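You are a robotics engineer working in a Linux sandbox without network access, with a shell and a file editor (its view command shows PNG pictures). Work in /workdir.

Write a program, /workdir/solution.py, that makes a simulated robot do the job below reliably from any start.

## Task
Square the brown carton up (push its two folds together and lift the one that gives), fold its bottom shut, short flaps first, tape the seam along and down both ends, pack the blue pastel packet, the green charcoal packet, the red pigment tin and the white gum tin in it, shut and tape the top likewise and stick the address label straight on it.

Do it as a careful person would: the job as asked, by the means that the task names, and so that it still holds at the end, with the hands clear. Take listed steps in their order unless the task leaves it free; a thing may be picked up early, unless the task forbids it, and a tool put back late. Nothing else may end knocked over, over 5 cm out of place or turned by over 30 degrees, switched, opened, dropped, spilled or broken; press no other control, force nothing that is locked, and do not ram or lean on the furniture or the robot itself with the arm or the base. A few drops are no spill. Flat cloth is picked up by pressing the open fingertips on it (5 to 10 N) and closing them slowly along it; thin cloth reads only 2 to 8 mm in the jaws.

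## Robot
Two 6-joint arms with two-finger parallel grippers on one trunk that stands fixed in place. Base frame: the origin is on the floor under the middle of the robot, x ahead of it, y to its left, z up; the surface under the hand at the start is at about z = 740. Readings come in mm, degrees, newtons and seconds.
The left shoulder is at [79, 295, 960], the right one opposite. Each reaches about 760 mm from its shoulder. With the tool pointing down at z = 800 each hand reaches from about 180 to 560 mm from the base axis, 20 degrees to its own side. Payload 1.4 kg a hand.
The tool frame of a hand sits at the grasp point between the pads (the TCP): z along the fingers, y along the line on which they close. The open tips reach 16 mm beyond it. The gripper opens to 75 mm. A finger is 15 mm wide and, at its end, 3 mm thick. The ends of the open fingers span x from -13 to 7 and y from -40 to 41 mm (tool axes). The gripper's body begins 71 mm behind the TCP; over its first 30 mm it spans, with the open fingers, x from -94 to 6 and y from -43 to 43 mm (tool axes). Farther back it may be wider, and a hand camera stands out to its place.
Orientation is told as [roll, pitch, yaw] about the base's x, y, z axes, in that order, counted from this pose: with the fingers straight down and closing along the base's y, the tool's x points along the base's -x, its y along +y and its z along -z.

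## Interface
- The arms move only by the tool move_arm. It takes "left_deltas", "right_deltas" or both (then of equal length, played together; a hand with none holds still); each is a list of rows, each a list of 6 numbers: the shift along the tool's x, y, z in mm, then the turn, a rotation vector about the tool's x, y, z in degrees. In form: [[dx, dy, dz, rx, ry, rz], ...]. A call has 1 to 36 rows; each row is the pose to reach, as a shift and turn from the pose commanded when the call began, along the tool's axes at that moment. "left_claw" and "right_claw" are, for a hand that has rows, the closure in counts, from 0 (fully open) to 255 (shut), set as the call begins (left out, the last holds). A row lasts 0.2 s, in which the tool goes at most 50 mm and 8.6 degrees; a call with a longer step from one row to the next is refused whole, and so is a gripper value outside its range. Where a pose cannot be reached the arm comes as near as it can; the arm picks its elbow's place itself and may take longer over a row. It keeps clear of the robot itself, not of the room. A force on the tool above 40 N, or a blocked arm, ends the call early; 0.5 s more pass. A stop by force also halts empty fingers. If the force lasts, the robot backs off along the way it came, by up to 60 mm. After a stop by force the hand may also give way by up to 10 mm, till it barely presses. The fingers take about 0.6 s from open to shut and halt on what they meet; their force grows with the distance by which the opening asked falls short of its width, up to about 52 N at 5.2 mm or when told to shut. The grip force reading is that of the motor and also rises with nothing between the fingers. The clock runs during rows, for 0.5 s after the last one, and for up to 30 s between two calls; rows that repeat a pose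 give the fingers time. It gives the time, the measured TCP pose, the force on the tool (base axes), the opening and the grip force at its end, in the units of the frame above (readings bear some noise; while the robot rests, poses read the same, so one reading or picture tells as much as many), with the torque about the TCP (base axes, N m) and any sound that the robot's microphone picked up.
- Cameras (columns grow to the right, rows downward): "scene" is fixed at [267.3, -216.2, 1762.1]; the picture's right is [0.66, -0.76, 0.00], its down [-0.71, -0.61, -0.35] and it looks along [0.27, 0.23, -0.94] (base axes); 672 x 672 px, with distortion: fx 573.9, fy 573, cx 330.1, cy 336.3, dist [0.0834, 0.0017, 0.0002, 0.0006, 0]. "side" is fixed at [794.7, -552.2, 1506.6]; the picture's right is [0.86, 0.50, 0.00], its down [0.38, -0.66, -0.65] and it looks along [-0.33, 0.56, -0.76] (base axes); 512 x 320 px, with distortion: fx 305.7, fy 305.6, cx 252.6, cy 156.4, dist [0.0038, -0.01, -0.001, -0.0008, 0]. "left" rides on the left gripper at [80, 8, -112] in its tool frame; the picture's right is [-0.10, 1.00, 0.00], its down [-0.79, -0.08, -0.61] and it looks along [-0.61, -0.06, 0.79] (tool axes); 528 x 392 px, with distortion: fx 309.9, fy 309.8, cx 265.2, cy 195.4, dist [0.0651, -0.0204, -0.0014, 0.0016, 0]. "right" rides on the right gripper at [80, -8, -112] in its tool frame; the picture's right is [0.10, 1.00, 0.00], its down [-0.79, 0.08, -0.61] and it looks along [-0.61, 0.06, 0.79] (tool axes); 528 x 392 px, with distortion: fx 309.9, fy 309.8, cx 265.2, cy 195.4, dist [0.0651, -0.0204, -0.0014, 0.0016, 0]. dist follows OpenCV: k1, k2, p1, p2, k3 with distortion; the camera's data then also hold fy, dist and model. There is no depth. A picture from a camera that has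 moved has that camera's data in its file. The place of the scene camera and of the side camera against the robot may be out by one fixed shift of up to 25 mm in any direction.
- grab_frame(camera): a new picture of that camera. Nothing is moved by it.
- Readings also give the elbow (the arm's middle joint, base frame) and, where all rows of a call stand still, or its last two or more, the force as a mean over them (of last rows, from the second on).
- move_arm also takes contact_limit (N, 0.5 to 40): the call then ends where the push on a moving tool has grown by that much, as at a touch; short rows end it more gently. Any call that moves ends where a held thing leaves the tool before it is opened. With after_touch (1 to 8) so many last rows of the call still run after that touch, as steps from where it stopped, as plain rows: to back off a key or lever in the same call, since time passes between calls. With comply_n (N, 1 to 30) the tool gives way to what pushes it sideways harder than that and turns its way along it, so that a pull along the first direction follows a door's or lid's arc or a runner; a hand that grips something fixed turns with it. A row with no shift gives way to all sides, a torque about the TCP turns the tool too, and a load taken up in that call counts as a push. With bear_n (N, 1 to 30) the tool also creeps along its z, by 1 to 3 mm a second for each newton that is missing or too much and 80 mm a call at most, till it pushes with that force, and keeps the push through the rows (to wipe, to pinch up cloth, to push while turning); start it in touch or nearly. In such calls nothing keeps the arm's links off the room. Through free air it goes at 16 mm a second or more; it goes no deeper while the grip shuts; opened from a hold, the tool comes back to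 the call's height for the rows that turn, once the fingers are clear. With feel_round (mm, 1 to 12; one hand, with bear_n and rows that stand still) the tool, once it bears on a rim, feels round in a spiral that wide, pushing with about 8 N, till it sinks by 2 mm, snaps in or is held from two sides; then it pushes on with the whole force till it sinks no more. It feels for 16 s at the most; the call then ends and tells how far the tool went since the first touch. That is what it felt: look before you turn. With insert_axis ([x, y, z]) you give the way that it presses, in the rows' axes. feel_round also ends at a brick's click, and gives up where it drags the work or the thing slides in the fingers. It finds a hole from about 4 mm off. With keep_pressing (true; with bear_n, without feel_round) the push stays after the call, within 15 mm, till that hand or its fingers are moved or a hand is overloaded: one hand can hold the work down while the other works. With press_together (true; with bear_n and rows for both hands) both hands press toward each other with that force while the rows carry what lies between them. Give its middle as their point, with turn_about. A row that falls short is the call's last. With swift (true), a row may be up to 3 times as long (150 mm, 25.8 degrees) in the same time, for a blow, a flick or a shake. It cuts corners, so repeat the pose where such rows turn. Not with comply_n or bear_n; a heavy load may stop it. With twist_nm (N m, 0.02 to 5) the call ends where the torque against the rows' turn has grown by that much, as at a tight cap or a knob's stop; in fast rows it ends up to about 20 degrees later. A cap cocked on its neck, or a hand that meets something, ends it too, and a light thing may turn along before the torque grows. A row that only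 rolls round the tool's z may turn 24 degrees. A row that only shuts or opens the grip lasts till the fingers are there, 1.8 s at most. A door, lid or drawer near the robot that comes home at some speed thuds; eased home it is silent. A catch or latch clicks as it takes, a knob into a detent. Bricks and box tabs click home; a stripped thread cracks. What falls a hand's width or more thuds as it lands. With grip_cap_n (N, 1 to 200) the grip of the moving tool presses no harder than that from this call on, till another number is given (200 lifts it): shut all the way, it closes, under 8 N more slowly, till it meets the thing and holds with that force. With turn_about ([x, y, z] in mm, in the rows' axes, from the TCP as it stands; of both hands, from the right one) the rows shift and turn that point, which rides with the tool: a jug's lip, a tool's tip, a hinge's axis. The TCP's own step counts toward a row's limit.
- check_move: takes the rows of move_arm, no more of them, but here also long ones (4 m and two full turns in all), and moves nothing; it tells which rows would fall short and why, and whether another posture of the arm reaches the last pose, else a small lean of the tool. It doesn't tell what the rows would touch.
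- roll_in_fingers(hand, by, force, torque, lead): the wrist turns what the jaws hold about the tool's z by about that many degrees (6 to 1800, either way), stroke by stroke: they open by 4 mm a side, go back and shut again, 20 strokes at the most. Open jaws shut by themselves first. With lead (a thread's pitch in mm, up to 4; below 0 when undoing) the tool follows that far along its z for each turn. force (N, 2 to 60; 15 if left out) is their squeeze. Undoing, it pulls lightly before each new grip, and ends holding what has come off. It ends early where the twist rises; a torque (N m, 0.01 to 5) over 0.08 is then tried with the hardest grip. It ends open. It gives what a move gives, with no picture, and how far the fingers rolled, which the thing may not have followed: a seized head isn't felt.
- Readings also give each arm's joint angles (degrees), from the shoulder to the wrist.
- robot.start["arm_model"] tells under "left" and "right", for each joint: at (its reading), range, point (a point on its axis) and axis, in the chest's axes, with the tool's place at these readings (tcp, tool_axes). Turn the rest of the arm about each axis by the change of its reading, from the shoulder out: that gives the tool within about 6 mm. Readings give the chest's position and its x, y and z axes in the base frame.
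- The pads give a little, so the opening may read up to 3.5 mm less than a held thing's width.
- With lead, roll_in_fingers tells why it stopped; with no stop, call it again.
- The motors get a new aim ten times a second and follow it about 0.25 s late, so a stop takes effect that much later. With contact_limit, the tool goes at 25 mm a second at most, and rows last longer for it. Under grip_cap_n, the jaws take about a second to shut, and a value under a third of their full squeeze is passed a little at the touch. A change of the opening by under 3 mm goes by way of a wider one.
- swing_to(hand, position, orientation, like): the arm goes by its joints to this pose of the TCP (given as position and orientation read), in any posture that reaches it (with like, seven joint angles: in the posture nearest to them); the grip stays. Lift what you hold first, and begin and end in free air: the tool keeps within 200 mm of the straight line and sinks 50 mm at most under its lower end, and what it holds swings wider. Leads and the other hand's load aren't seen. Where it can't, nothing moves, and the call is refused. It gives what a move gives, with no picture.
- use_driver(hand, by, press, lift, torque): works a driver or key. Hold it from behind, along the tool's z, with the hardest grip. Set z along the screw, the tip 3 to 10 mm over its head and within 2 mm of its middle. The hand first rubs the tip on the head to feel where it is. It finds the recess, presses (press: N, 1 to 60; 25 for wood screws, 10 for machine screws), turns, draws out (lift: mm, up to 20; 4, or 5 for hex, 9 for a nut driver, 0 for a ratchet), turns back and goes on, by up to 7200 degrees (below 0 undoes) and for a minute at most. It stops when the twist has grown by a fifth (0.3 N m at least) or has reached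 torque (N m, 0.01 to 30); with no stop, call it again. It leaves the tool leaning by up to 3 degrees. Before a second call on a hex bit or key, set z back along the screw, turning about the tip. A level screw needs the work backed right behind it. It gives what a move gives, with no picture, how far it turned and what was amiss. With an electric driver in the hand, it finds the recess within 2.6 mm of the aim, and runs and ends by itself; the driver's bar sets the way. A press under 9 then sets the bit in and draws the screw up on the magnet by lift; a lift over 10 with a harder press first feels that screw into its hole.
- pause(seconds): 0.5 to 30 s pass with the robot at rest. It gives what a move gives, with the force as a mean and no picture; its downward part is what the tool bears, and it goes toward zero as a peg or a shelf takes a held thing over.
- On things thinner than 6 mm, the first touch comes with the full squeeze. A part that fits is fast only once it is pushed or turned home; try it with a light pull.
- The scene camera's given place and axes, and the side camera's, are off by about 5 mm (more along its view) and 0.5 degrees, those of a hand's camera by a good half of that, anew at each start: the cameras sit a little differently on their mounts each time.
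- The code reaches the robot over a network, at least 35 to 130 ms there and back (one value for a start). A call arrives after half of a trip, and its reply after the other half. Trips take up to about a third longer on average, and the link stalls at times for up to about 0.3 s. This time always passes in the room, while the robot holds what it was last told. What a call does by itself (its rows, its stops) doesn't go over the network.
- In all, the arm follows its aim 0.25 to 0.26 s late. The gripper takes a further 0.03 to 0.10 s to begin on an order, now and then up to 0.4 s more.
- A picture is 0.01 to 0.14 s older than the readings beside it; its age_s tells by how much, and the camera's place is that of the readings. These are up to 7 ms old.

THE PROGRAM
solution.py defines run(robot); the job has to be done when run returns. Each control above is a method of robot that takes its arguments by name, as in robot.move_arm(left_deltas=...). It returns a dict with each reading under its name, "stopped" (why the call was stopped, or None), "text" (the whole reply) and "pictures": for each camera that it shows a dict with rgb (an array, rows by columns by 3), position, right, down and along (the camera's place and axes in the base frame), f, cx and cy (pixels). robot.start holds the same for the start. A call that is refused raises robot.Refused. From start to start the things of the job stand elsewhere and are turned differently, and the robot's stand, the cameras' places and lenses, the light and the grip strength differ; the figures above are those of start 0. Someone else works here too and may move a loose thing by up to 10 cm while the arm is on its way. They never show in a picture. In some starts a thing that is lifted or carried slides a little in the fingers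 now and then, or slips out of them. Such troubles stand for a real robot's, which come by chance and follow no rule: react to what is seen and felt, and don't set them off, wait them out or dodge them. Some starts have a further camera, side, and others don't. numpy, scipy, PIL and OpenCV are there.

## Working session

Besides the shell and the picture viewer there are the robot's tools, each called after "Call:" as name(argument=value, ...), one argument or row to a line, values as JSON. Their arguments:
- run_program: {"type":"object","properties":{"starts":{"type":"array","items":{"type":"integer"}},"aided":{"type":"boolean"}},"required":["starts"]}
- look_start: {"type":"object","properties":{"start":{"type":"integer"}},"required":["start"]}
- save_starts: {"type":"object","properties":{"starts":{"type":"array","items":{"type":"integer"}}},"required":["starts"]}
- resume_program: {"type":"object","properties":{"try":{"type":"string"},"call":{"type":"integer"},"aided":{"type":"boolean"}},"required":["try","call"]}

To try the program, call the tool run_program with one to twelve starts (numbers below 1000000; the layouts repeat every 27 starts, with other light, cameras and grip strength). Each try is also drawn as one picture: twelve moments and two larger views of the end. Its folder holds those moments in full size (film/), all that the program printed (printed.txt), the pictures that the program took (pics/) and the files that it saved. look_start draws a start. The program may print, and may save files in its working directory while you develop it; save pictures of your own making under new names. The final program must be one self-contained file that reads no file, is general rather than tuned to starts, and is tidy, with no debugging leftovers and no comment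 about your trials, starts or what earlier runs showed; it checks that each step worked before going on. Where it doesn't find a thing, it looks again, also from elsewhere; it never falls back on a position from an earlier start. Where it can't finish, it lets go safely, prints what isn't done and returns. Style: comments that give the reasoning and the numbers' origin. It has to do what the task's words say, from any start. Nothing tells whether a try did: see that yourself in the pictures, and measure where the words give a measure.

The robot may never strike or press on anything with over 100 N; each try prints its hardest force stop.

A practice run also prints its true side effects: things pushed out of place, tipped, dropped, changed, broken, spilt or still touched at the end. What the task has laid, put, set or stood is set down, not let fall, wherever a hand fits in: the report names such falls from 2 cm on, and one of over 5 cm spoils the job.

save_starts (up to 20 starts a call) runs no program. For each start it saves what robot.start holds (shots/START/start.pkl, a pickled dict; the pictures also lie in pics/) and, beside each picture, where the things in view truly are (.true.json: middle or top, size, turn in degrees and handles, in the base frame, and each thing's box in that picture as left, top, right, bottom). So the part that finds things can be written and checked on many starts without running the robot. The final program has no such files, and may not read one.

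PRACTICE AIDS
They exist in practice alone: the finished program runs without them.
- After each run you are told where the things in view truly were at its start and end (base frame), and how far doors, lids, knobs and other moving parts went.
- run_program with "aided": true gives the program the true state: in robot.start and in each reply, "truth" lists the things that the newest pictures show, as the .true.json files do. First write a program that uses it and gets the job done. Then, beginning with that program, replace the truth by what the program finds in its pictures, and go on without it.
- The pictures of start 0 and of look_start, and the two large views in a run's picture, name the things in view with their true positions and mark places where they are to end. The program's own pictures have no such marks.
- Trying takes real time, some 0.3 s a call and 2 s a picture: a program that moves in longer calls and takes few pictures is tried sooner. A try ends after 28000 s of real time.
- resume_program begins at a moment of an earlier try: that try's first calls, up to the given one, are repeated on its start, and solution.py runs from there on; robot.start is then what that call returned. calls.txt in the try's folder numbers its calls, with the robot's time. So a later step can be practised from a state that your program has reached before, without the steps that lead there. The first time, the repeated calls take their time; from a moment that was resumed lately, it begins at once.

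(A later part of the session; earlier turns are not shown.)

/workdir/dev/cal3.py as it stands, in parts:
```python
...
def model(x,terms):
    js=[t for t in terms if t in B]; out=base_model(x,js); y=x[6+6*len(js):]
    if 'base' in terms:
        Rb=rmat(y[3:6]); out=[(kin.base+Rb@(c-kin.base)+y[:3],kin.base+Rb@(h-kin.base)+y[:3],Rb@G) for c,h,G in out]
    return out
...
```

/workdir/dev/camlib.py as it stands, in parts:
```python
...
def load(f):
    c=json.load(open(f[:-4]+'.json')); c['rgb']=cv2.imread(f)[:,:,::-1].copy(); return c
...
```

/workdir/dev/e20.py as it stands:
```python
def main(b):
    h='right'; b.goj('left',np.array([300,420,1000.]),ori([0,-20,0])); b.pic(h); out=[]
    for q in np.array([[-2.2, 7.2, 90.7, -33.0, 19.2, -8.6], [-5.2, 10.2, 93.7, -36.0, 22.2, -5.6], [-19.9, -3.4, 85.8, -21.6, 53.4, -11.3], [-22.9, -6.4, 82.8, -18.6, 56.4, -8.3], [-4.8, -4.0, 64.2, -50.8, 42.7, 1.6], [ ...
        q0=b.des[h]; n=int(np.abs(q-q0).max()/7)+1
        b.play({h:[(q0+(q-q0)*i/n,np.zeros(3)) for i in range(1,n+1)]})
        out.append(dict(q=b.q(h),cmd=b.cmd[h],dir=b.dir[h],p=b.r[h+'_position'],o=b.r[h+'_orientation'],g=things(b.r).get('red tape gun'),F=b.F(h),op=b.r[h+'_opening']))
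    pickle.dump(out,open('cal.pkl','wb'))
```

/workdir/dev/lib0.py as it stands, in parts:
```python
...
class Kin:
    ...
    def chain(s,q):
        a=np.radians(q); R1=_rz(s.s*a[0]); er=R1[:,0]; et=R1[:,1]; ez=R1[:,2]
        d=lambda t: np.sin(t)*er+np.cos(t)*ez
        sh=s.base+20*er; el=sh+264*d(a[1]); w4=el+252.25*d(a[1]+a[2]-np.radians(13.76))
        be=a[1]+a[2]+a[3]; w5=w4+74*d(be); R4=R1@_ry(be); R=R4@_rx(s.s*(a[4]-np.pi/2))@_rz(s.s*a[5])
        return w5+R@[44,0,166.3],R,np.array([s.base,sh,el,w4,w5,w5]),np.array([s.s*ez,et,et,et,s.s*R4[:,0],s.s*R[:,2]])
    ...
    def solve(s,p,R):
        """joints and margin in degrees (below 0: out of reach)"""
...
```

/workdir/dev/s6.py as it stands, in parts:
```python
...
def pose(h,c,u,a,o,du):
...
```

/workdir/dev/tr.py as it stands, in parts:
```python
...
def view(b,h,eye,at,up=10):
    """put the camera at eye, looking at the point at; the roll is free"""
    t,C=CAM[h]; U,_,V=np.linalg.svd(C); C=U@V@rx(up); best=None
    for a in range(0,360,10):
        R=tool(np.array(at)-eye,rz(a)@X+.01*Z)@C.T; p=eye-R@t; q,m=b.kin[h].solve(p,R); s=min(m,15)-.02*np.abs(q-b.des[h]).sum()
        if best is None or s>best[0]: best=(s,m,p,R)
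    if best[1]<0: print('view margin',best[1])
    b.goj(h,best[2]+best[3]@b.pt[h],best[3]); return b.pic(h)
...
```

View /workdir/v/a.png

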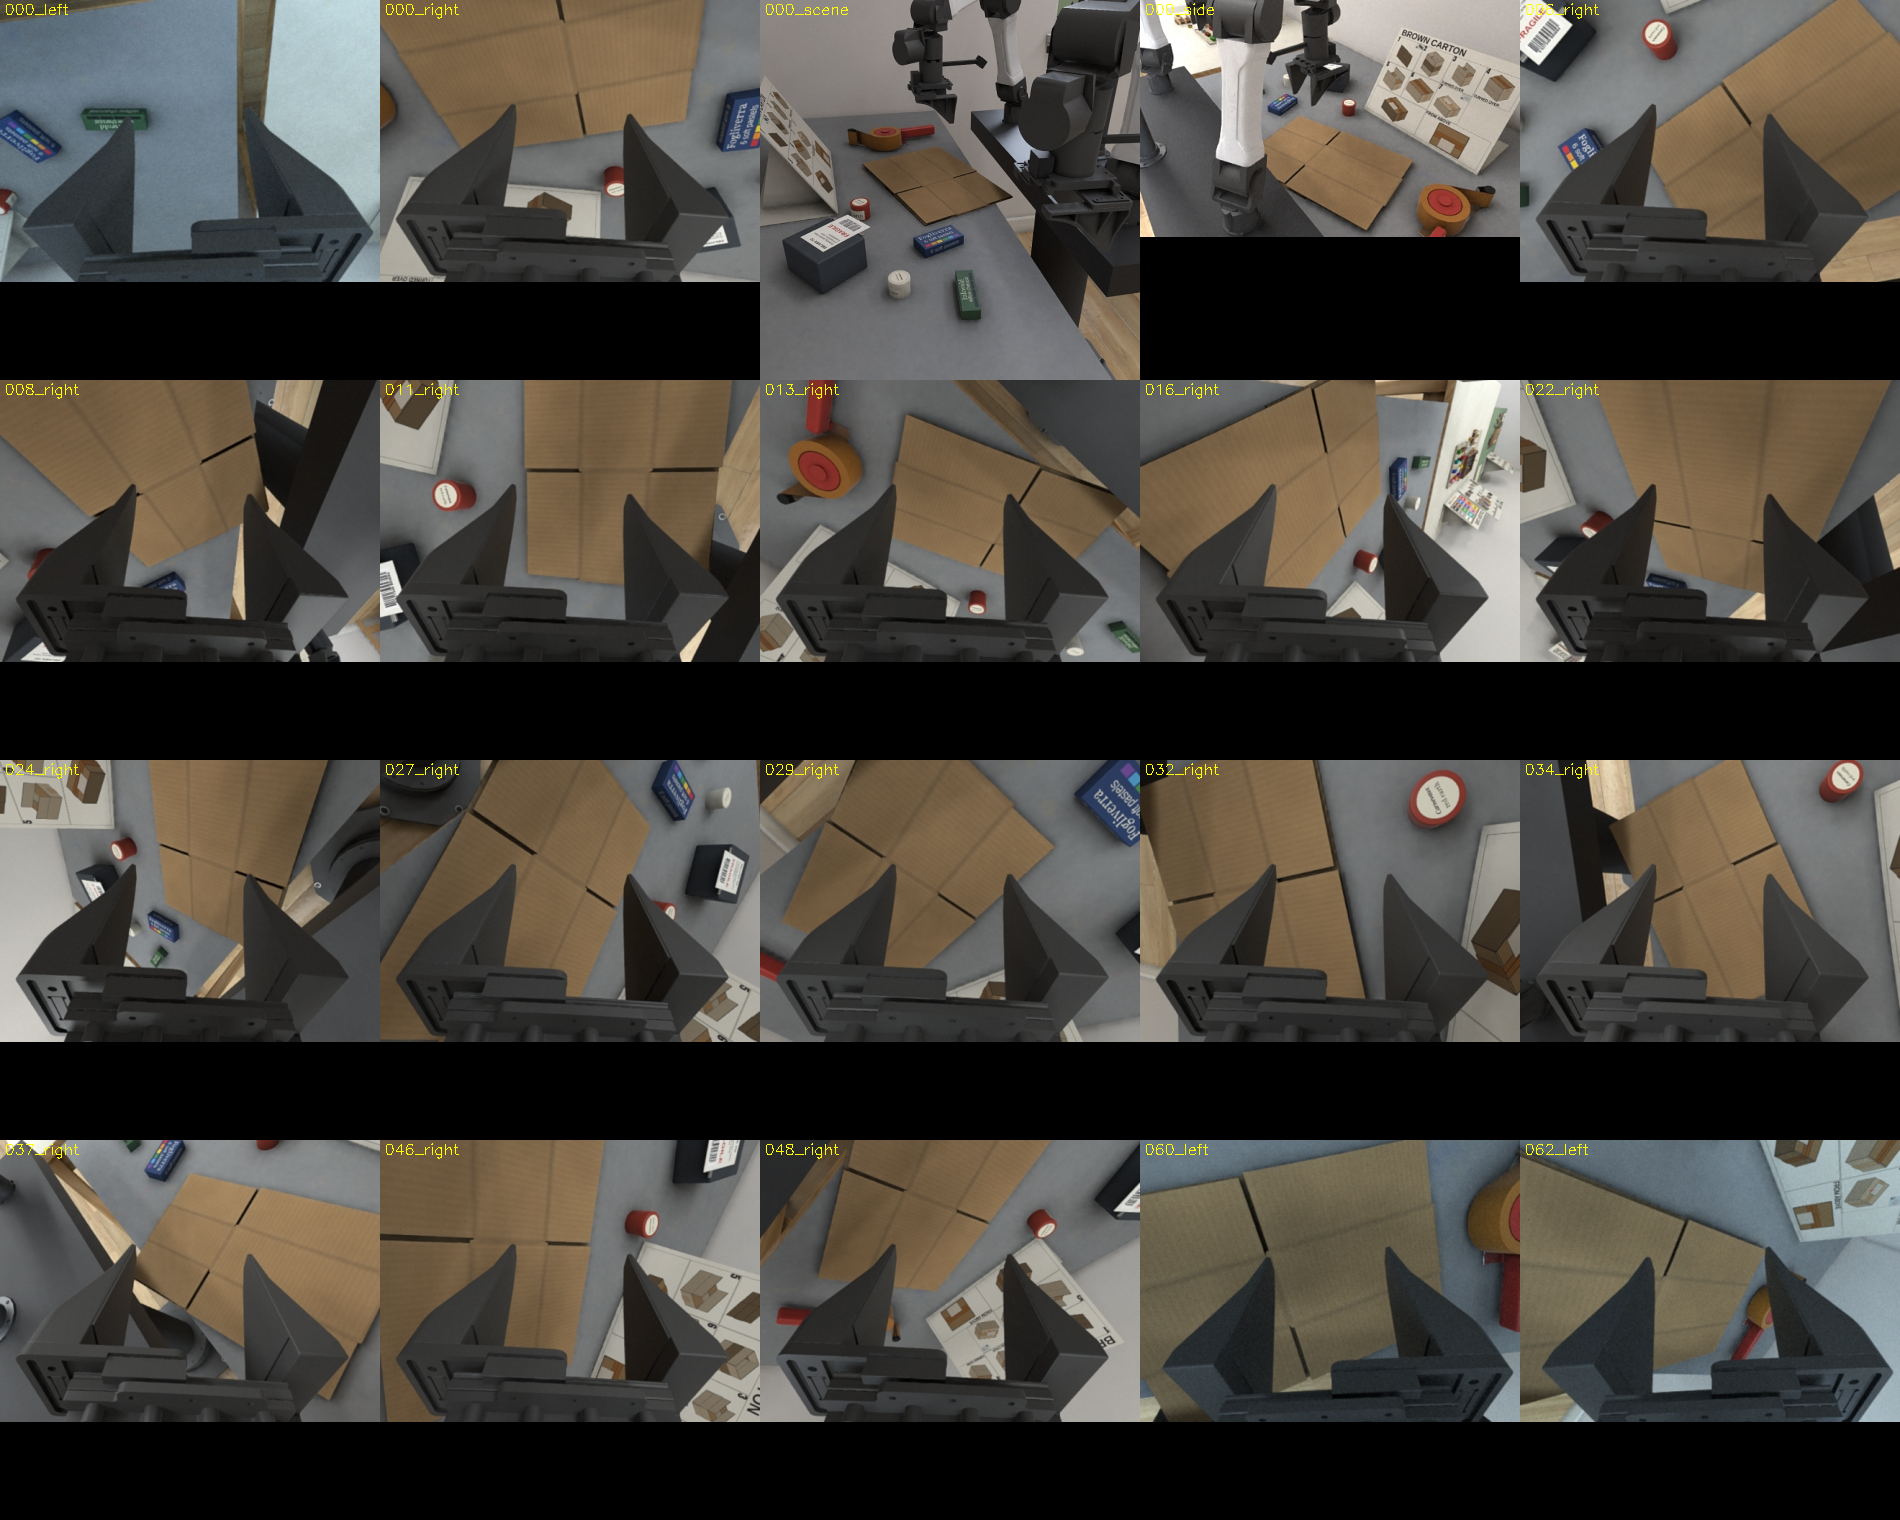

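```bash
cd /workdir && mkdir -p src
cat > src/10_geometry.py <<'EOF'


# ---------------------------------------------------------------- geometry
# Lengths are in mm, angles in degrees, forces in N.  A pose is (place, axes), the axes as columns.

X, Y, Z = np.eye(3)
ORIGIN = np.zeros(3)
TABLE = 740.0


def vec(*values):
    return np.array(values, float)


def norm(v):
    return np.linalg.norm(v, axis=-1)


def unit(v):
    v = np.asarray(v, float)
    return v / norm(v)[..., None]


def cs(angle):
    return np.cos(np.radians(angle)), np.sin(np.radians(angle))


def wrap(angle, period=360):
    return (angle + period / 2) % period - period / 2


def from_rotvec(v):
    return Rotation.from_rotvec(v, degrees=True).as_matrix()


def to_rotvec(R):
    return Rotation.from_matrix(R).as_rotvec(degrees=True)


def turn(axis, angle):
    return from_rotvec(np.multiply.outer(angle, unit(axis)))


def about(k, angle):
    """Turn about base axis number k; the angle may be an array."""
    c, s = cs(angle)
    R = np.zeros(np.shape(angle) + (3, 3))
    i, j = (k + 1) % 3, (k + 2) % 3
    R[..., k, k], R[..., i, i], R[..., j, j], R[..., j, i], R[..., i, j] = 1, c, c, s, -s
    return R


def rz(angle):
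    return about(2, angle)


def apply(R, v):
    return (R @ np.asarray(v, float)[..., None])[..., 0]


def transposed(R):
    return np.swapaxes(R, -1, -2)


def heading(v):
    return np.degrees(np.arctan2(v[1], v[0]))


def axes_from(z, x):
    """Axes with z as given and x as near to the given one as may be."""
    z = unit(z)
    y = unit(np.cross(z, x))
    return np.stack([np.cross(y, z), y, z], -1)


def pose_step(a, b):
    """Shift and rotation vector from pose a to pose b, in a's axes."""
    back = transposed(a[1])
    return np.concatenate([apply(back, b[0] - a[0]), to_rotvec(back @ b[1])], -1)


def stepped(pose, step):
    return pose[0] + apply(pose[1], step[..., :3]), pose[1] @ from_rotvec(step[..., 3:])


def chained(a, b):
    return a[0] + apply(a[1], b[0]), a[1] @ b[1]


def inverse(pose):
    back = transposed(pose[1])
    return -apply(back, pose[0]), back
EOF
cat > src/30_shapes.py <<'EOF'


# ---------------------------------------------------------------- shapes

class Prism:
    """A convex outline (anticlockwise) drawn out along z."""

    def __init__(self, outline, z0, z1):
        a = np.array(outline, float)
        n = len(a)
        side = unit(np.roll(a, -1, 0) - a)
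        self.corners = np.vstack([np.c_[a, np.full(n, z0)], np.c_[a, np.full(n, z1)]])
        self.normals = np.vstack([np.c_[side[:, 1], -side[:, 0], np.zeros(n)], -Z, Z])
        self.offsets = (self.normals @ self.corners.T).max(1)
        i = np.arange(n)
        j = (i + 1) % n
        # Each edge: its two corners and its two faces.
        self.edges = np.vstack([np.c_[i, j, i, np.full(n, n)], np.c_[i + n, j + n, i, np.full(n, n + 1)],
                                np.c_[j, j + n, i, j]])
        low, high = self.corners.min(0), self.corners.max(0)
        self.middle, self.half = (low + high) / 2, (high - low) / 2
        self.thin = self.half.min() < 3

    def hides(self, eye, points):
        """Which of the points (own axes) lie behind this body or in it, seen from the eye."""
        gap = self.offsets - 0.3 - self.normals @ eye
        rate = (points - eye) @ self.normals.T
        t = gap / np.where(np.abs(rate) < 1e-9, 1e-9, rate)
        return np.where(rate < 0, t, 0).max(1) < np.where(rate >= 0, t, 1).min(1).clip(max=1)


def block(x0, x1, y0, y1, z0, z1):
    return Prism([(x0, y0), (x1, y0), (x1, y1), (x0, y1)], z0, z1)


def drum(x, y, radius, z0, z1):
    c, s = cs(np.arange(0, 360, 15))
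    return Prism(np.c_[x + radius * c, y + radius * s], z0, z1)


Part = namedtuple("Part", "shape pose colour")
EOF
cat > dev/look1.py <<'EOF'
import pickle,numpy as np,cv2
d=pickle.load(open('runs/036_start6/data.pkl','rb'))
ims=[]
for i in (2,8,19,21):
    ims.append(cv2.resize(d['D'][i]['pic']['rgb'][...,::-1],None,fx=1.8,fy=1.8,interpolation=cv2.INTER_CUBIC))
cv2.imwrite('v/a.png',np.vstack([np.hstack(ims[:2]),np.hstack(ims[2:])])); print(cv2.__version__)
EOF
python3 dev/look1.py
```

```text
4.12.0
```

View /workdir/v/a.png

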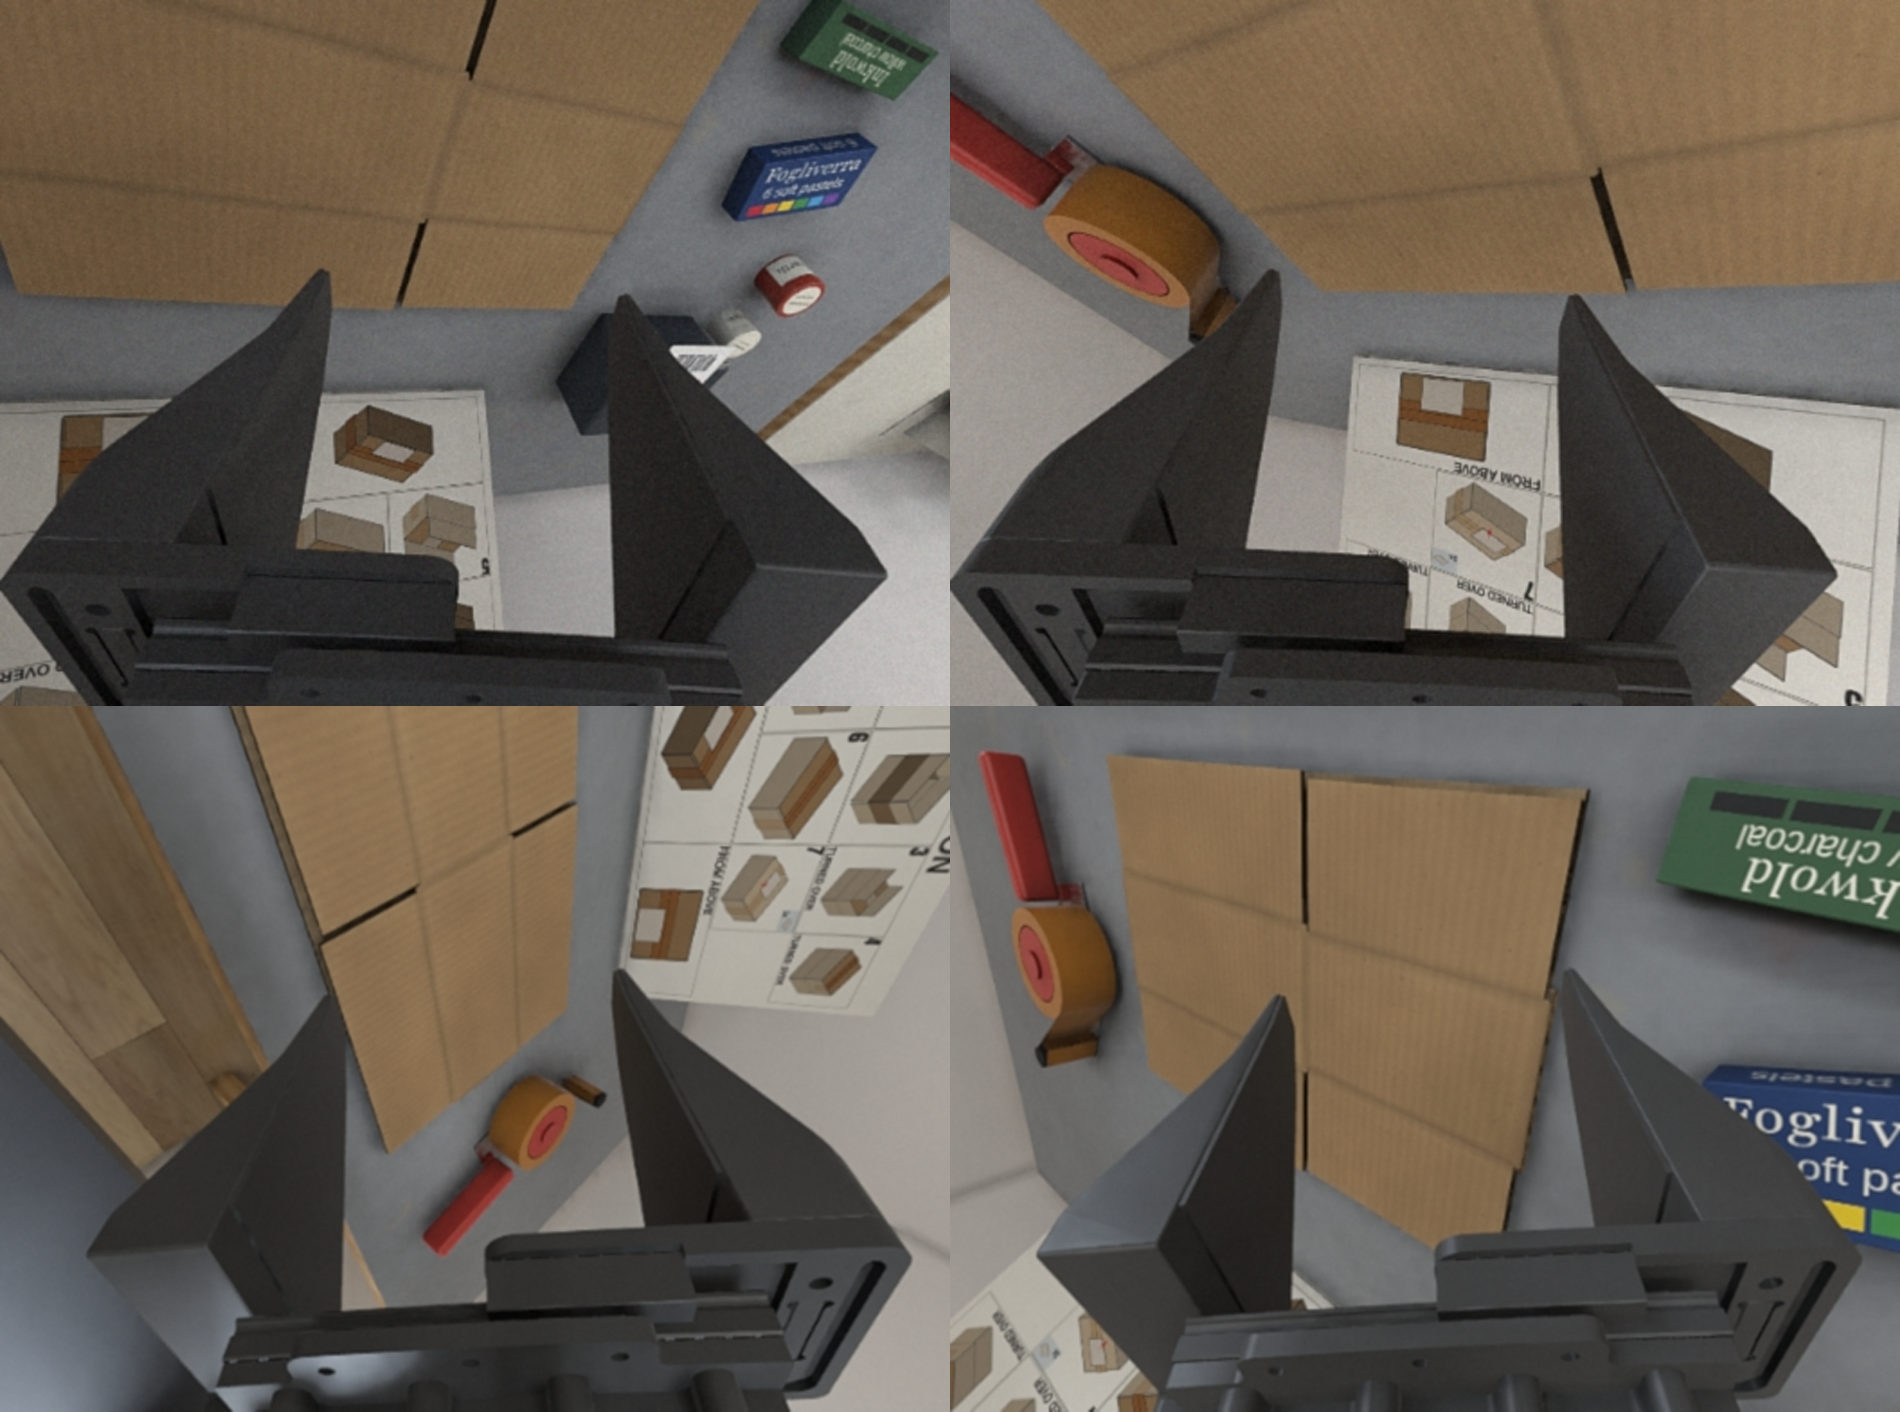

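```bash
cd /workdir && cat > src/00_head.py <<'EOF'
"""Make up, pack, tape and label a carton with two soft arms and their hand cameras."""
import re
from collections import namedtuple

import cv2
import numpy as np
from scipy.spatial.transform import Rotation
EOF
cat > src/20_arm.py <<'EOF'


# ---------------------------------------------------------------- the arms

HANDS = ("left", "right")
SIDE = {"left": -1, "right": 1}
# The six joints that move (the third reading is a dummy), their ranges, and the link lengths
# from robot.start["arm_model"].  The ranges of the first two are cut to keep the elbow off the trunk.
JOINTS = [0, 1, 3, 4, 5, 6]
RANGE = np.array([[-75, 110], [-38, 118], [2, 175], [-88, 88], [2, 178], [-118, 118]], float)
UPPER_ARM, FOREARM, FOREARM_CRANK, WRIST = 264.0, 252.25, 13.76, 74.0
FLANGE = vec(44, 0, 166.3)
DOWN = np.diag([-1.0, 1.0, -1.0])

Chain = namedtuple("Chain", "place axes points hinges")


def shoulder(hand):
    return vec(60, -300 * SIDE[hand], 960)


def nominal_chain(hand, q):
    """Tool pose, joint places and joint axes as the robot reckons them, for any array of postures."""
    s = SIDE[hand]
    q1, q2, q3, q4, q5, q6 = np.moveaxis(q, -1, 0)
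    swing = rz(s * q1)
    out, across, up = np.moveaxis(swing, -1, 0)

    def link(length, angle):
        c, sn = cs(np.asarray(angle)[..., None])
        return length * (sn * out + c * up)

    p1 = shoulder(hand) + 0 * out
    p2 = p1 + 20 * out
    p3 = p2 + link(UPPER_ARM, q2)
    p4 = p3 + link(FOREARM, q2 + q3 - FOREARM_CRANK)
    p5 = p4 + link(WRIST, q2 + q3 + q4)
    wrist = swing @ about(1, q2 + q3 + q4)
    R = wrist @ about(0, s * (q5 - 90)) @ rz(s * q6)
    return Chain(p5 + R @ FLANGE, R, np.stack([p1, p2, p3, p4, p5, p5], -2),
                 np.stack([s * up, across, across, across, s * wrist[..., 0], s * R[..., 2]], -2))


def nominal_joints(hand, place, R):
    """Joint angles for a tool pose, and by how many mm the arm could stretch further."""
    s = SIDE[hand]
    w = place - R @ FLANGE - shoulder(hand)
    swing = np.degrees(np.arctan2(w[..., 1], w[..., 0]))
    Q = rz(-swing) @ R
    pitch = wrap(np.degrees(np.arctan2(Q[..., 0, 2], Q[..., 2, 2])) - 120) + 120
    r = np.hypot(w[..., 0], w[..., 1]) - 20 - WRIST * cs(pitch)[1]
    z = w[..., 2] - WRIST * cs(pitch)[0]
    span = np.hypot(r, z)
    bend = np.arccos(np.clip((span ** 2 - UPPER_ARM ** 2 - FOREARM ** 2) / (2 * UPPER_ARM * FOREARM), -1, 1))
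    q2 = np.degrees(np.arctan2(r, z) - np.arctan2(FOREARM * np.sin(bend), UPPER_ARM + FOREARM * np.cos(bend)))
    q3 = np.degrees(bend) + FOREARM_CRANK
    q5 = 90 + s * np.degrees(np.arcsin(np.clip(-Q[..., 1, 2], -1, 1)))
    q6 = s * np.degrees(np.arctan2(Q[..., 1, 0], Q[..., 1, 1]))
    return np.stack([s * swing, q2, q3, pitch - q2 - q3, q5, q6], -1), UPPER_ARM + FOREARM - span


def torques(chain, point, force):
    """Joint torques in N m from a force at a point."""
    return (np.cross(chain.hinges, point[..., None, :] - chain.points) * np.asarray(force)[..., None, :]).sum(-1) / 1000
EOF
cat > src/35_carton.py <<'EOF'


# The carton's own axes: x along the long walls, y from the front wall to the back wall, z from the
# bottom to the top.  The sizes are inner ones; the walls hinge at their inner faces.
LENGTH, WIDTH, HEIGHT, BOARD = 240.0, 170.0, 101.0, 3.5
LONG_FLAP, SHORT_FLAP = 87.0, 86.0
WALL_NAMES = ("front", "right", "back", "left")
GEO = dict(lw=2.0, sw=2.0, ll=87.0, sl=86.0)


def carton_panels(g=GEO):
    panels = []
    for k in range(4):
        long = k % 2 == 0
        half = (LENGTH if long else WIDTH) / 2
        hinge = HEIGHT / 2 - (0 if long else BOARD)
        slit = g["lw"] if long else g["sw"]
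        panels.append((block(-half, half, -BOARD / 2, BOARD / 2, -hinge, hinge), hinge,
                       block(slit - half, half - slit, -BOARD / 2, BOARD / 2, 0, g["ll"] if long else g["sl"])))
    return panels


PANELS = carton_panels()


def carton_parts(pose, corner=90, bottom=(0, 0, 0, 0), top=(0, 0, 0, 0)):
    """Walls and flaps.  The pose is that of the middle; corner is the angle between front and left wall."""
    c, s = cs(corner)
    end = WIDTH / 2 * vec(c, s, 0)
    walls = ((-end, 0), (LENGTH / 2 * X, corner), (end, 180), (-LENGTH / 2 * X, 180 + corner))
    parts = []
    for k, ((middle, angle), (wall, hinge, flap)) in enumerate(zip(walls, PANELS)):
        R = rz(angle)
        frame = chained(pose, (middle - BOARD / 2 * R[:, 1], R))
        parts.append(Part(wall, frame, "brown"))
        parts.append(Part(flap, chained(frame, (-hinge * Z, about(0, bottom[k] + 180))), "brown"))
        parts.append(Part(flap, chained(frame, (hinge * Z, about(0, -top[k]))), "brown"))
    return parts


def lying_pose(x, y, yaw, corner):
    """The carton lying on its front wall, whose middle is at x, y."""
    R = rz(yaw) @ vec([1, 0, 0], [0, 0, 1], [0, -1, 0]).T @ np.diag([1, 1, -1]) @ np.diag([1, 1, -1])
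    c, s = cs(corner)
    return vec(x, y, TABLE + BOARD) + R @ (WIDTH / 2 * vec(c, s, 0)), R
EOF
cat > src/40_vision.py <<'EOF'


# ---------------------------------------------------------------- pictures

def finger_hulls(opening):
    """Convex pieces that cover the hand as its camera sees it (tool axes)."""
    # Distance from the tip, least x and thickness of a finger, read off the pictures.
    cuts = ((0, -6, 2), (26, -32, 7), (66, -94, 30), (90, -94, 34))
    hulls = []
    for s in (-1, 1):
        rings = [[(x, s * (opening / 2 + y), 16 - t) for x in (low, 7) for y in (0, thick)] for t, low, thick in cuts]
        hulls += [vec(*a, *b) for a, b in zip(rings, rings[1:])]
    return hulls + [block(-94, 9, -50, 50, -85, -53).corners]


class View:
    """One picture of a hand camera, with the posture in which it was taken."""

    def __init__(self, picture, hand, q, opening, mount):
        self.hand, self.q, self.opening = hand, q, opening
        self.rgb = np.asarray(picture["rgb"])
        self.focal = vec(picture["f"], picture.get("fy", picture["f"]))
        self.centre = vec(picture["cx"], picture["cy"])
        self.dist = np.asarray(picture.get("dist", np.zeros(5)), float)
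        self.size = vec(*self.rgb.shape[1::-1])
        hand_mask = np.zeros(self.rgb.shape[:2], np.uint8)
        for hull in finger_hulls(opening):
            cv2.fillConvexPoly(hand_mask, cv2.convexHull(self.project(mount, hull)[0].astype(np.int32)), 1)
        self.free = cv2.dilate(hand_mask, np.ones((15, 15), np.uint8)) == 0
        # The fingers are neutral grey, which gives the camera's colour cast.
        own = self.rgb[cv2.erode(hand_mask, np.ones((25, 25), np.uint8)) > 0].mean(0)
        r, g, b = np.moveaxis(np.log(cv2.GaussianBlur(self.rgb * own.mean() / own, (0, 0), 0.8) + 10), -1, 0)
        # Brightness, red against blue, and green against both: shade changes only the first.
        self.tones = np.dstack([(r + g + b) / 3, r - b, g - (r + b) / 2]).astype(np.float32)

    def project(self, camera, points):
        """Pixels and depths of points."""
        p = (points - camera[0]) @ camera[1]
        depth = p[..., 2]
        x, y = (np.clip(p[..., k] / np.maximum(depth, 1), -1.6, 1.6) for k in (0, 1))
        k1, k2, p1, p2, k3 = self.dist
        r2 = np.minimum(x * x + y * y, 1.5)
        gain = 1 + r2 * (k1 + r2 * (k2 + r2 * k3))
        bent = (x * gain + 2 * p1 * x * y + p2 * (r2 + 2 * x * x), y * gain + 2 * p2 * x * y + p1 * (r2 + 2 * y * y))
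        return np.stack(bent, -1) * self.focal + self.centre, depth

    def shows(self, pixels, depth):
        inside = (depth > 30) & (pixels > 3).all(-1) & (pixels < self.size - 4).all(-1)
        i = np.clip(pixels, 0, self.size - 1).astype(int)
        return inside & self.free[i[..., 1], i[..., 0]]

    def sample(self, image, pixels):
        p = pixels.astype(np.float32)
        return cv2.remap(image, p[..., 0], p[..., 1], cv2.INTER_LINEAR, borderMode=cv2.BORDER_REPLICATE)


def ramp(value, zero, one):
    return np.clip((value - zero) / (one - zero), 0, 1)


def likeness(colour, tones):
    """How well tones suit a colour, from 0 to 1."""
    light, warm, green = np.moveaxis(tones, -1, 0)
    if colour == "brown":
        return ramp(warm, 0.15, 0.35) * ramp(green, -0.25, -0.12)
    return np.ones_like(light)


# ---------------------------------------------------------------- fitting a model to the edges in pictures

def edge_points(view, camera, parts, spacing):
    """Points on those edges of the parts that the view should show: part, own place, outward step."""
    found = []
    for k, (shape, pose, _) in enumerate(parts):
        eye = (camera[0] - pose[0]) @ pose[1]
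        facing = shape.normals @ eye > shape.offsets
        a, b = shape.corners[shape.edges[:, 0]], shape.corners[shape.edges[:, 1]]
        outline = facing[shape.edges[:, 2]] != facing[shape.edges[:, 3]]
        count = norm(np.cross(unit(a - eye), unit(b - eye))) * view.focal[0] / spacing
        for i in np.flatnonzero(outline & (count > 0.3) & (norm(b - a) > 4)):
            n = int(min(count[i], 40)) + 1
            own = a[i] + np.outer((np.arange(n) + 0.5) / n, b[i] - a[i])
            out = unit(np.cross(b[i] - a[i], a[i] - eye))
            out *= np.sign(out @ (a[i] - shape.middle))
            found.append(np.c_[np.full(n, k), own, np.tile(out, (n, 1)), np.tile(unit(b[i] - a[i]), (n, 1))])
    found = np.vstack(found or [np.zeros((0, 10))])
    index, own, out, along = found[:, 0].astype(int), found[:, 1:4], found[:, 4:7], found[:, 7:]
    keep = view.shows(*view.project(camera, placed(parts, index, own)))
    # Left out too: edges that are hidden, and those where the next panel carries on flush.
    beside, behind = placed(parts, index, own + 1.5 * out), None
    behind = beside + 3.0 * unit(beside - camera[0])
    for shape, pose, _ in parts:
        keep &= ~shape.hides((camera[0] - pose[0]) @ pose[1], (behind - pose[0]) @ pose[1])
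    return index[keep], own[keep], out[keep], along[keep]


def placed(parts, index, own):
    places, axes = (np.array([part.pose[k] for part in parts]) for k in (0, 1))
    return places[index] + apply(axes[index], own)


def edge_candidates(view, pixels, normals, colours, reach):
    """Offsets along the normals and strengths (0 to 1) of the five best edges near each pixel."""
    steps = np.arange(-reach - 4, reach + 5.0)
    line = pixels[:, None] + steps[:, None] * normals[:, None]
    tangents = normals[:, None, ::-1] * vec(1, -1)
    tones = np.mean([view.sample(view.tones, line + t * tangents) for t in (-3, -1, 1, 3)], 0)
    slope = norm((tones[:, 2:] - tones[:, :-2]) * vec(1, 1.5, 2))[:, 2:-2]
    here, before, after = slope[:, 1:-1], slope[:, :-2], slope[:, 2:]
    strength = (here >= before) * (here > after) * here ** 2 / (here ** 2 + 0.12 ** 2)
    strength *= view.shows(line[:, 4:-4], np.inf)
    for colour in set(colours):
        strength[colours == colour] *= 0.25 + 0.75 * likeness(colour, tones[colours == colour, 1:-7])
    offsets = steps[4:-4] + 0.5 * (before - after) / np.minimum(before - 2 * here + after, -1e-6)
    best = np.argsort(-strength * np.exp(-(steps[4:-4] / reach) ** 2 / 2), 1)[:, :5]
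    return np.take_along_axis(offsets, best, 1).clip(-reach, reach), np.take_along_axis(strength, best, 1)


def best_match(J, offsets, strengths, mean, cov, tries):
    """The change of the unknowns that lays most points on edges.

    Robust least squares with a shrinking tolerance, begun from many draws of the prior.
    """
    information = np.linalg.inv(cov)
    draws = np.random.default_rng(0).standard_normal((tries, len(mean))) @ np.linalg.cholesky(cov).T
    change = np.vstack([0 * mean, mean + draws[1:]])
    spread = np.sqrt(np.median(((J @ cov) * J).sum(1))) if tries > 1 else 3
    products = (J[:, :, None] * J[:, None, :]).reshape(len(J), -1)
    for tolerance in np.geomspace(max(spread / 2, 2), 1.0, 9):
        miss = offsets - (change @ J.T)[..., None]
        votes = strengths / (1 + (miss / (2 * tolerance)) ** 2) ** 2
        pick = votes.argmax(-1)[..., None]
        vote, miss = np.take_along_axis(votes, pick, -1)[..., 0], np.take_along_axis(miss, pick, -1)[..., 0]
        weight = vote / tolerance ** 2
        H = (weight @ products).reshape(len(change), len(mean), -1)
        g = (weight * miss) @ J + apply(H, change)
        change = np.linalg.solve(H + information, (g + information @ mean)[..., None])[..., 0]
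    k = np.argmax(vote.sum(1) - 0.5 * (((change - mean) @ information) * (change - mean)).sum(1))
    return change[k], H[k], g[k], vote[k]


Match = namedtuple("Match", "camera x H g share points")


def match_view(view, model, camera, x, cov):
    """Fit camera pose and model to one picture, given their joint covariance.

    H and g hold what the picture says: a change d from the fitted values costs d H d - 2 g d.
    """
    prior_camera, prior_x, match = camera, x, None
    for tries in (60, 12, 1):
        parts = model(x)
        index, own, out, along = edge_points(view, camera, parts, 7)
        if len(index) < 10:
            return None
        points = placed(parts, index, own)
        pixels = view.project(camera, points)[0]
        tangents = unit(view.project(camera, placed(parts, index, own + 0.1 * along))[0] - pixels)
        normals = tangents[:, ::-1] * vec(1, -1)
        normals *= np.sign(((view.project(camera, placed(parts, index, own + out))[0] - pixels) * normals).sum(1))[:, None]
        moved = [view.project(stepped(camera, step), points)[0] for step in 0.01 * np.eye(6)]
        moved += [view.project(camera, placed(model(x + step), index, own))[0] for step in 0.01 * np.eye(len(x))]
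        J = ((np.array(moved) - pixels) * normals).sum(-1).T / 0.01
        spread = np.sqrt(np.percentile(((J @ cov) * J).sum(1), 80))
        reach = int({60: np.clip(2.5 * spread, 8, 90), 12: np.clip(spread / 2, 6, 16), 1: 5}[tries])
        colours = np.array([part.colour for part in parts])[index]
        mean = np.r_[pose_step(camera, prior_camera), prior_x - x]
        narrow = min(1, (reach / 2.5 / spread) ** 2) if tries == 12 else 1
        offsets, strengths = edge_candidates(view, pixels, normals, colours, reach)
        change, H, g, vote = best_match(J, offsets, strengths, mean, cov, tries if tries == 60 else 1)
        camera, x = stepped(camera, change[:6]), x + change[6:]
        match = Match(camera, x, H, g - H @ change, vote.mean(), (pixels + (J @ change)[:, None] * normals, vote))
    return match
EOF
cat > dev/new.py <<'EOF'
import glob,pickle,json,time,sys
for f_ in sorted(glob.glob('/workdir/src/*.py')): exec(compile(open(f_).read(),f_,'exec'))
np.set_printoptions(precision=2,suppress=True,linewidth=170)
def cam_of(p):
    U,_,V=np.linalg.svd(np.array([p['right'],p['down'],p['along']]).T); return np.array(p['position'],float),U@V
def draw(view,m,scale=1):
    im=np.ascontiguousarray(view.rgb[...,::-1]).copy(); im[~view.free]=im[~view.free]*.6+np.array([60,0,0])
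    im=cv2.resize(im,None,fx=scale,fy=scale,interpolation=cv2.INTER_CUBIC)
    if m is not None:
        for p,v in zip(*m.points): cv2.circle(im,tuple(((p+.5)*scale-.5).round().astype(int)),1,(0,255,0) if v>.4 else (0,0,255),-1)
        cv2.putText(im,'%.2f'%m.share,(5,20),0,.6,(0,255,255),2)
    return im
def sheet(ims,cols,name='v/a.png',w=None):
    if w: ims=[cv2.resize(i,(w,int(w*i.shape[0]/i.shape[1])),interpolation=cv2.INTER_AREA) for i in ims]
    ims=ims+[0*ims[0]]*(-len(ims)%cols); cv2.imwrite('/workdir/'+name,np.vstack([np.hstack(ims[i:i+cols]) for i in range(0,len(ims),cols)]))
EOF
python3 - <<'EOF'
import re
s=open('/workdir/src/35_carton.py').read()
s=s.replace("R = rz(yaw) @ vec([1, 0, 0], [0, 0, 1], [0, -1, 0]).T @ np.diag([1, 1, -1]) @ np.diag([1, 1, -1])","R = rz(yaw) @ about(0, 90)")
open('/workdir/src/35_carton.py','w').write(s)
EOF
cat > dev/v1.py <<'EOF'
exec(open('/workdir/dev/new.py').read())
def load(k):
    d=pickle.load(open(f'/workdir/runs/036_start{k}/data.pkl','rb')); V=[]
    T={t['name']:t for t in d['start']['truth']}['brown carton']
    for e in d['D']:
        h=e['h']; q=np.array(e['g'].get(h+'_joint angles',e['r'][h+'_joint angles']))[JOINTS]; c=nominal_chain(h,q); cam=cam_of(e['pic'])
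        mount=chained(inverse(c[:2]),cam); v=View(e['pic'],h,q,75,mount); v.cam=cam; v.mount=mount; v.e=e; V.append(v)
    return V,np.r_[T['centre'][:2],T['yaw']]
if __name__=='__main__':
    k=int(sys.argv[1]); V,x=load(k); ims=[]
    print(np.std([v.mount[0] for v in V[:14]],0),V[0].mount[0],V[20].mount[0])
    for v in V:
        t=time.time(); m=match_view(v,lambda x:carton_parts(lying_pose(*x,2),2),v.cam,x,np.diag(np.r_[[10]*3,[3]*3,.01,.01,.01]**2))
        print(v.hand,None if m is None else (pose_step(v.cam,m.camera),round(m.share,2)),round(time.time()-t,2)); ims.append(draw(v,m))
    sheet(ims,6,w=330)
EOF
python3 dev/v1.py 6
```

```text
[0.75 0.72 0.41] [  79.44   -7.6  -112.79] [  80.08    8.12 -110.81]
right (array([ 4.72, -0.06,  8.85, -2.25, -1.49,  0.75]), np.float64(0.76)) 0.03
right (array([11.07,  5.59,  4.21, -1.53, -0.91,  0.45]), np.float64(0.82)) 0.03
right (array([-6.4 , -1.27, -0.44, -2.45,  2.71, -0.01]), np.float64(0.82)) 0.03
right (array([-12.16,  -5.44,  -4.98,  -2.68,   4.62,  -1.97]), np.float64(0.77)) 0.03
right (array([-11.19,  -6.01,  -5.44,  -0.42,   4.05,   1.09]), np.float64(0.79)) 0.03
right (array([ -2.76,   8.32, -12.28,   2.46,   2.34,  -1.2 ]), np.float64(0.57)) 0.03
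right (array([-16.91,   8.2 , -11.36,   2.71,   4.68,  -0.55]), np.float64(0.71)) 0.03
right (array([ 3.47,  3.31, -3.16,  1.47,  1.06,  1.21]), np.float64(0.73)) 0.03
right (array([ 0.6 , -1.85,  1.99,  1.1 ,  1.09,  2.58]), np.float64(0.78)) 0.03
right (array([-7.42, 13.9 , -6.54,  3.31,  3.18, -1.04]), np.float64(0.67)) 0.03
right (array([ 1.03, -0.65, -2.56, -1.5 , -1.43, -3.61]), np.float64(0.75)) 0.03
right (array([ 2.48,  4.62, -2.96, -0.74, -1.75, -3.18]), np.float64(0.84)) 0.03
right (array([-0.16,  4.16, -5.81, -0.56, -1.67, -2.15]), np.float64(0.84)) 0.03
right (array([ 6.78,  1.65,  8.63, -1.69, -1.9 ,  0.22]), np.float64(0.72)) 0.03
left (array([ 2.52, 13.99,  3.67,  2.1 ,  0.21,  6.16]), np.float64(0.69)) 0.03
left (array([ 3.3 ,  3.9 , -4.41,  0.59,  2.12,  4.7 ]), np.float64(0.75)) 0.03
left (array([10.81, 18.24, -3.8 ,  1.78,  0.9 ,  4.75]), np.float64(0.7)) 0.03
left (array([-3.33,  8.67,  3.88,  1.37,  0.27,  6.72]), np.float64(0.82)) 0.03
left (array([-8.17, 17.09,  3.06, -1.97,  1.67,  3.62]), np.float64(0.81)) 0.03
left (array([ -6.19,  11.9 , -10.99,  -2.69,   1.23,   2.75]), np.float64(0.8)) 0.03
left (array([  5.18,  19.36, -12.58,   0.84,   1.85,   1.78]), np.float64(0.75)) 0.03
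left (array([ 11.13, -14.78,  -0.41,  -3.4 ,  -3.18,   5.91]), np.float64(0.69)) 0.03
left (array([ 14.22, -14.92,  -1.65,  -3.85,  -4.96,   3.1 ]), np.float64(0.72)) 0.03
left (array([  1.3 , -12.73, -21.76,  -2.37,  -3.85,   0.  ]), np.float64(0.79)) 0.03
left (array([  4.49,  -2.64, -25.53,  -0.23,  -4.19,   0.14]), np.float64(0.79)) 0.03
left (array([ 15.14,  -5.42, -16.64,  -1.08,  -5.5 ,   2.95]), np.float64(0.79)) 0.03
left (array([ 10.38, -13.01,  -5.98,  -2.14,  -3.38,   3.95]), np.float64(0.65)) 0.03
left (array([10.49, -0.91, -0.95, -0.32, -3.65,  3.15]), np.float64(0.66)) 0.03
```

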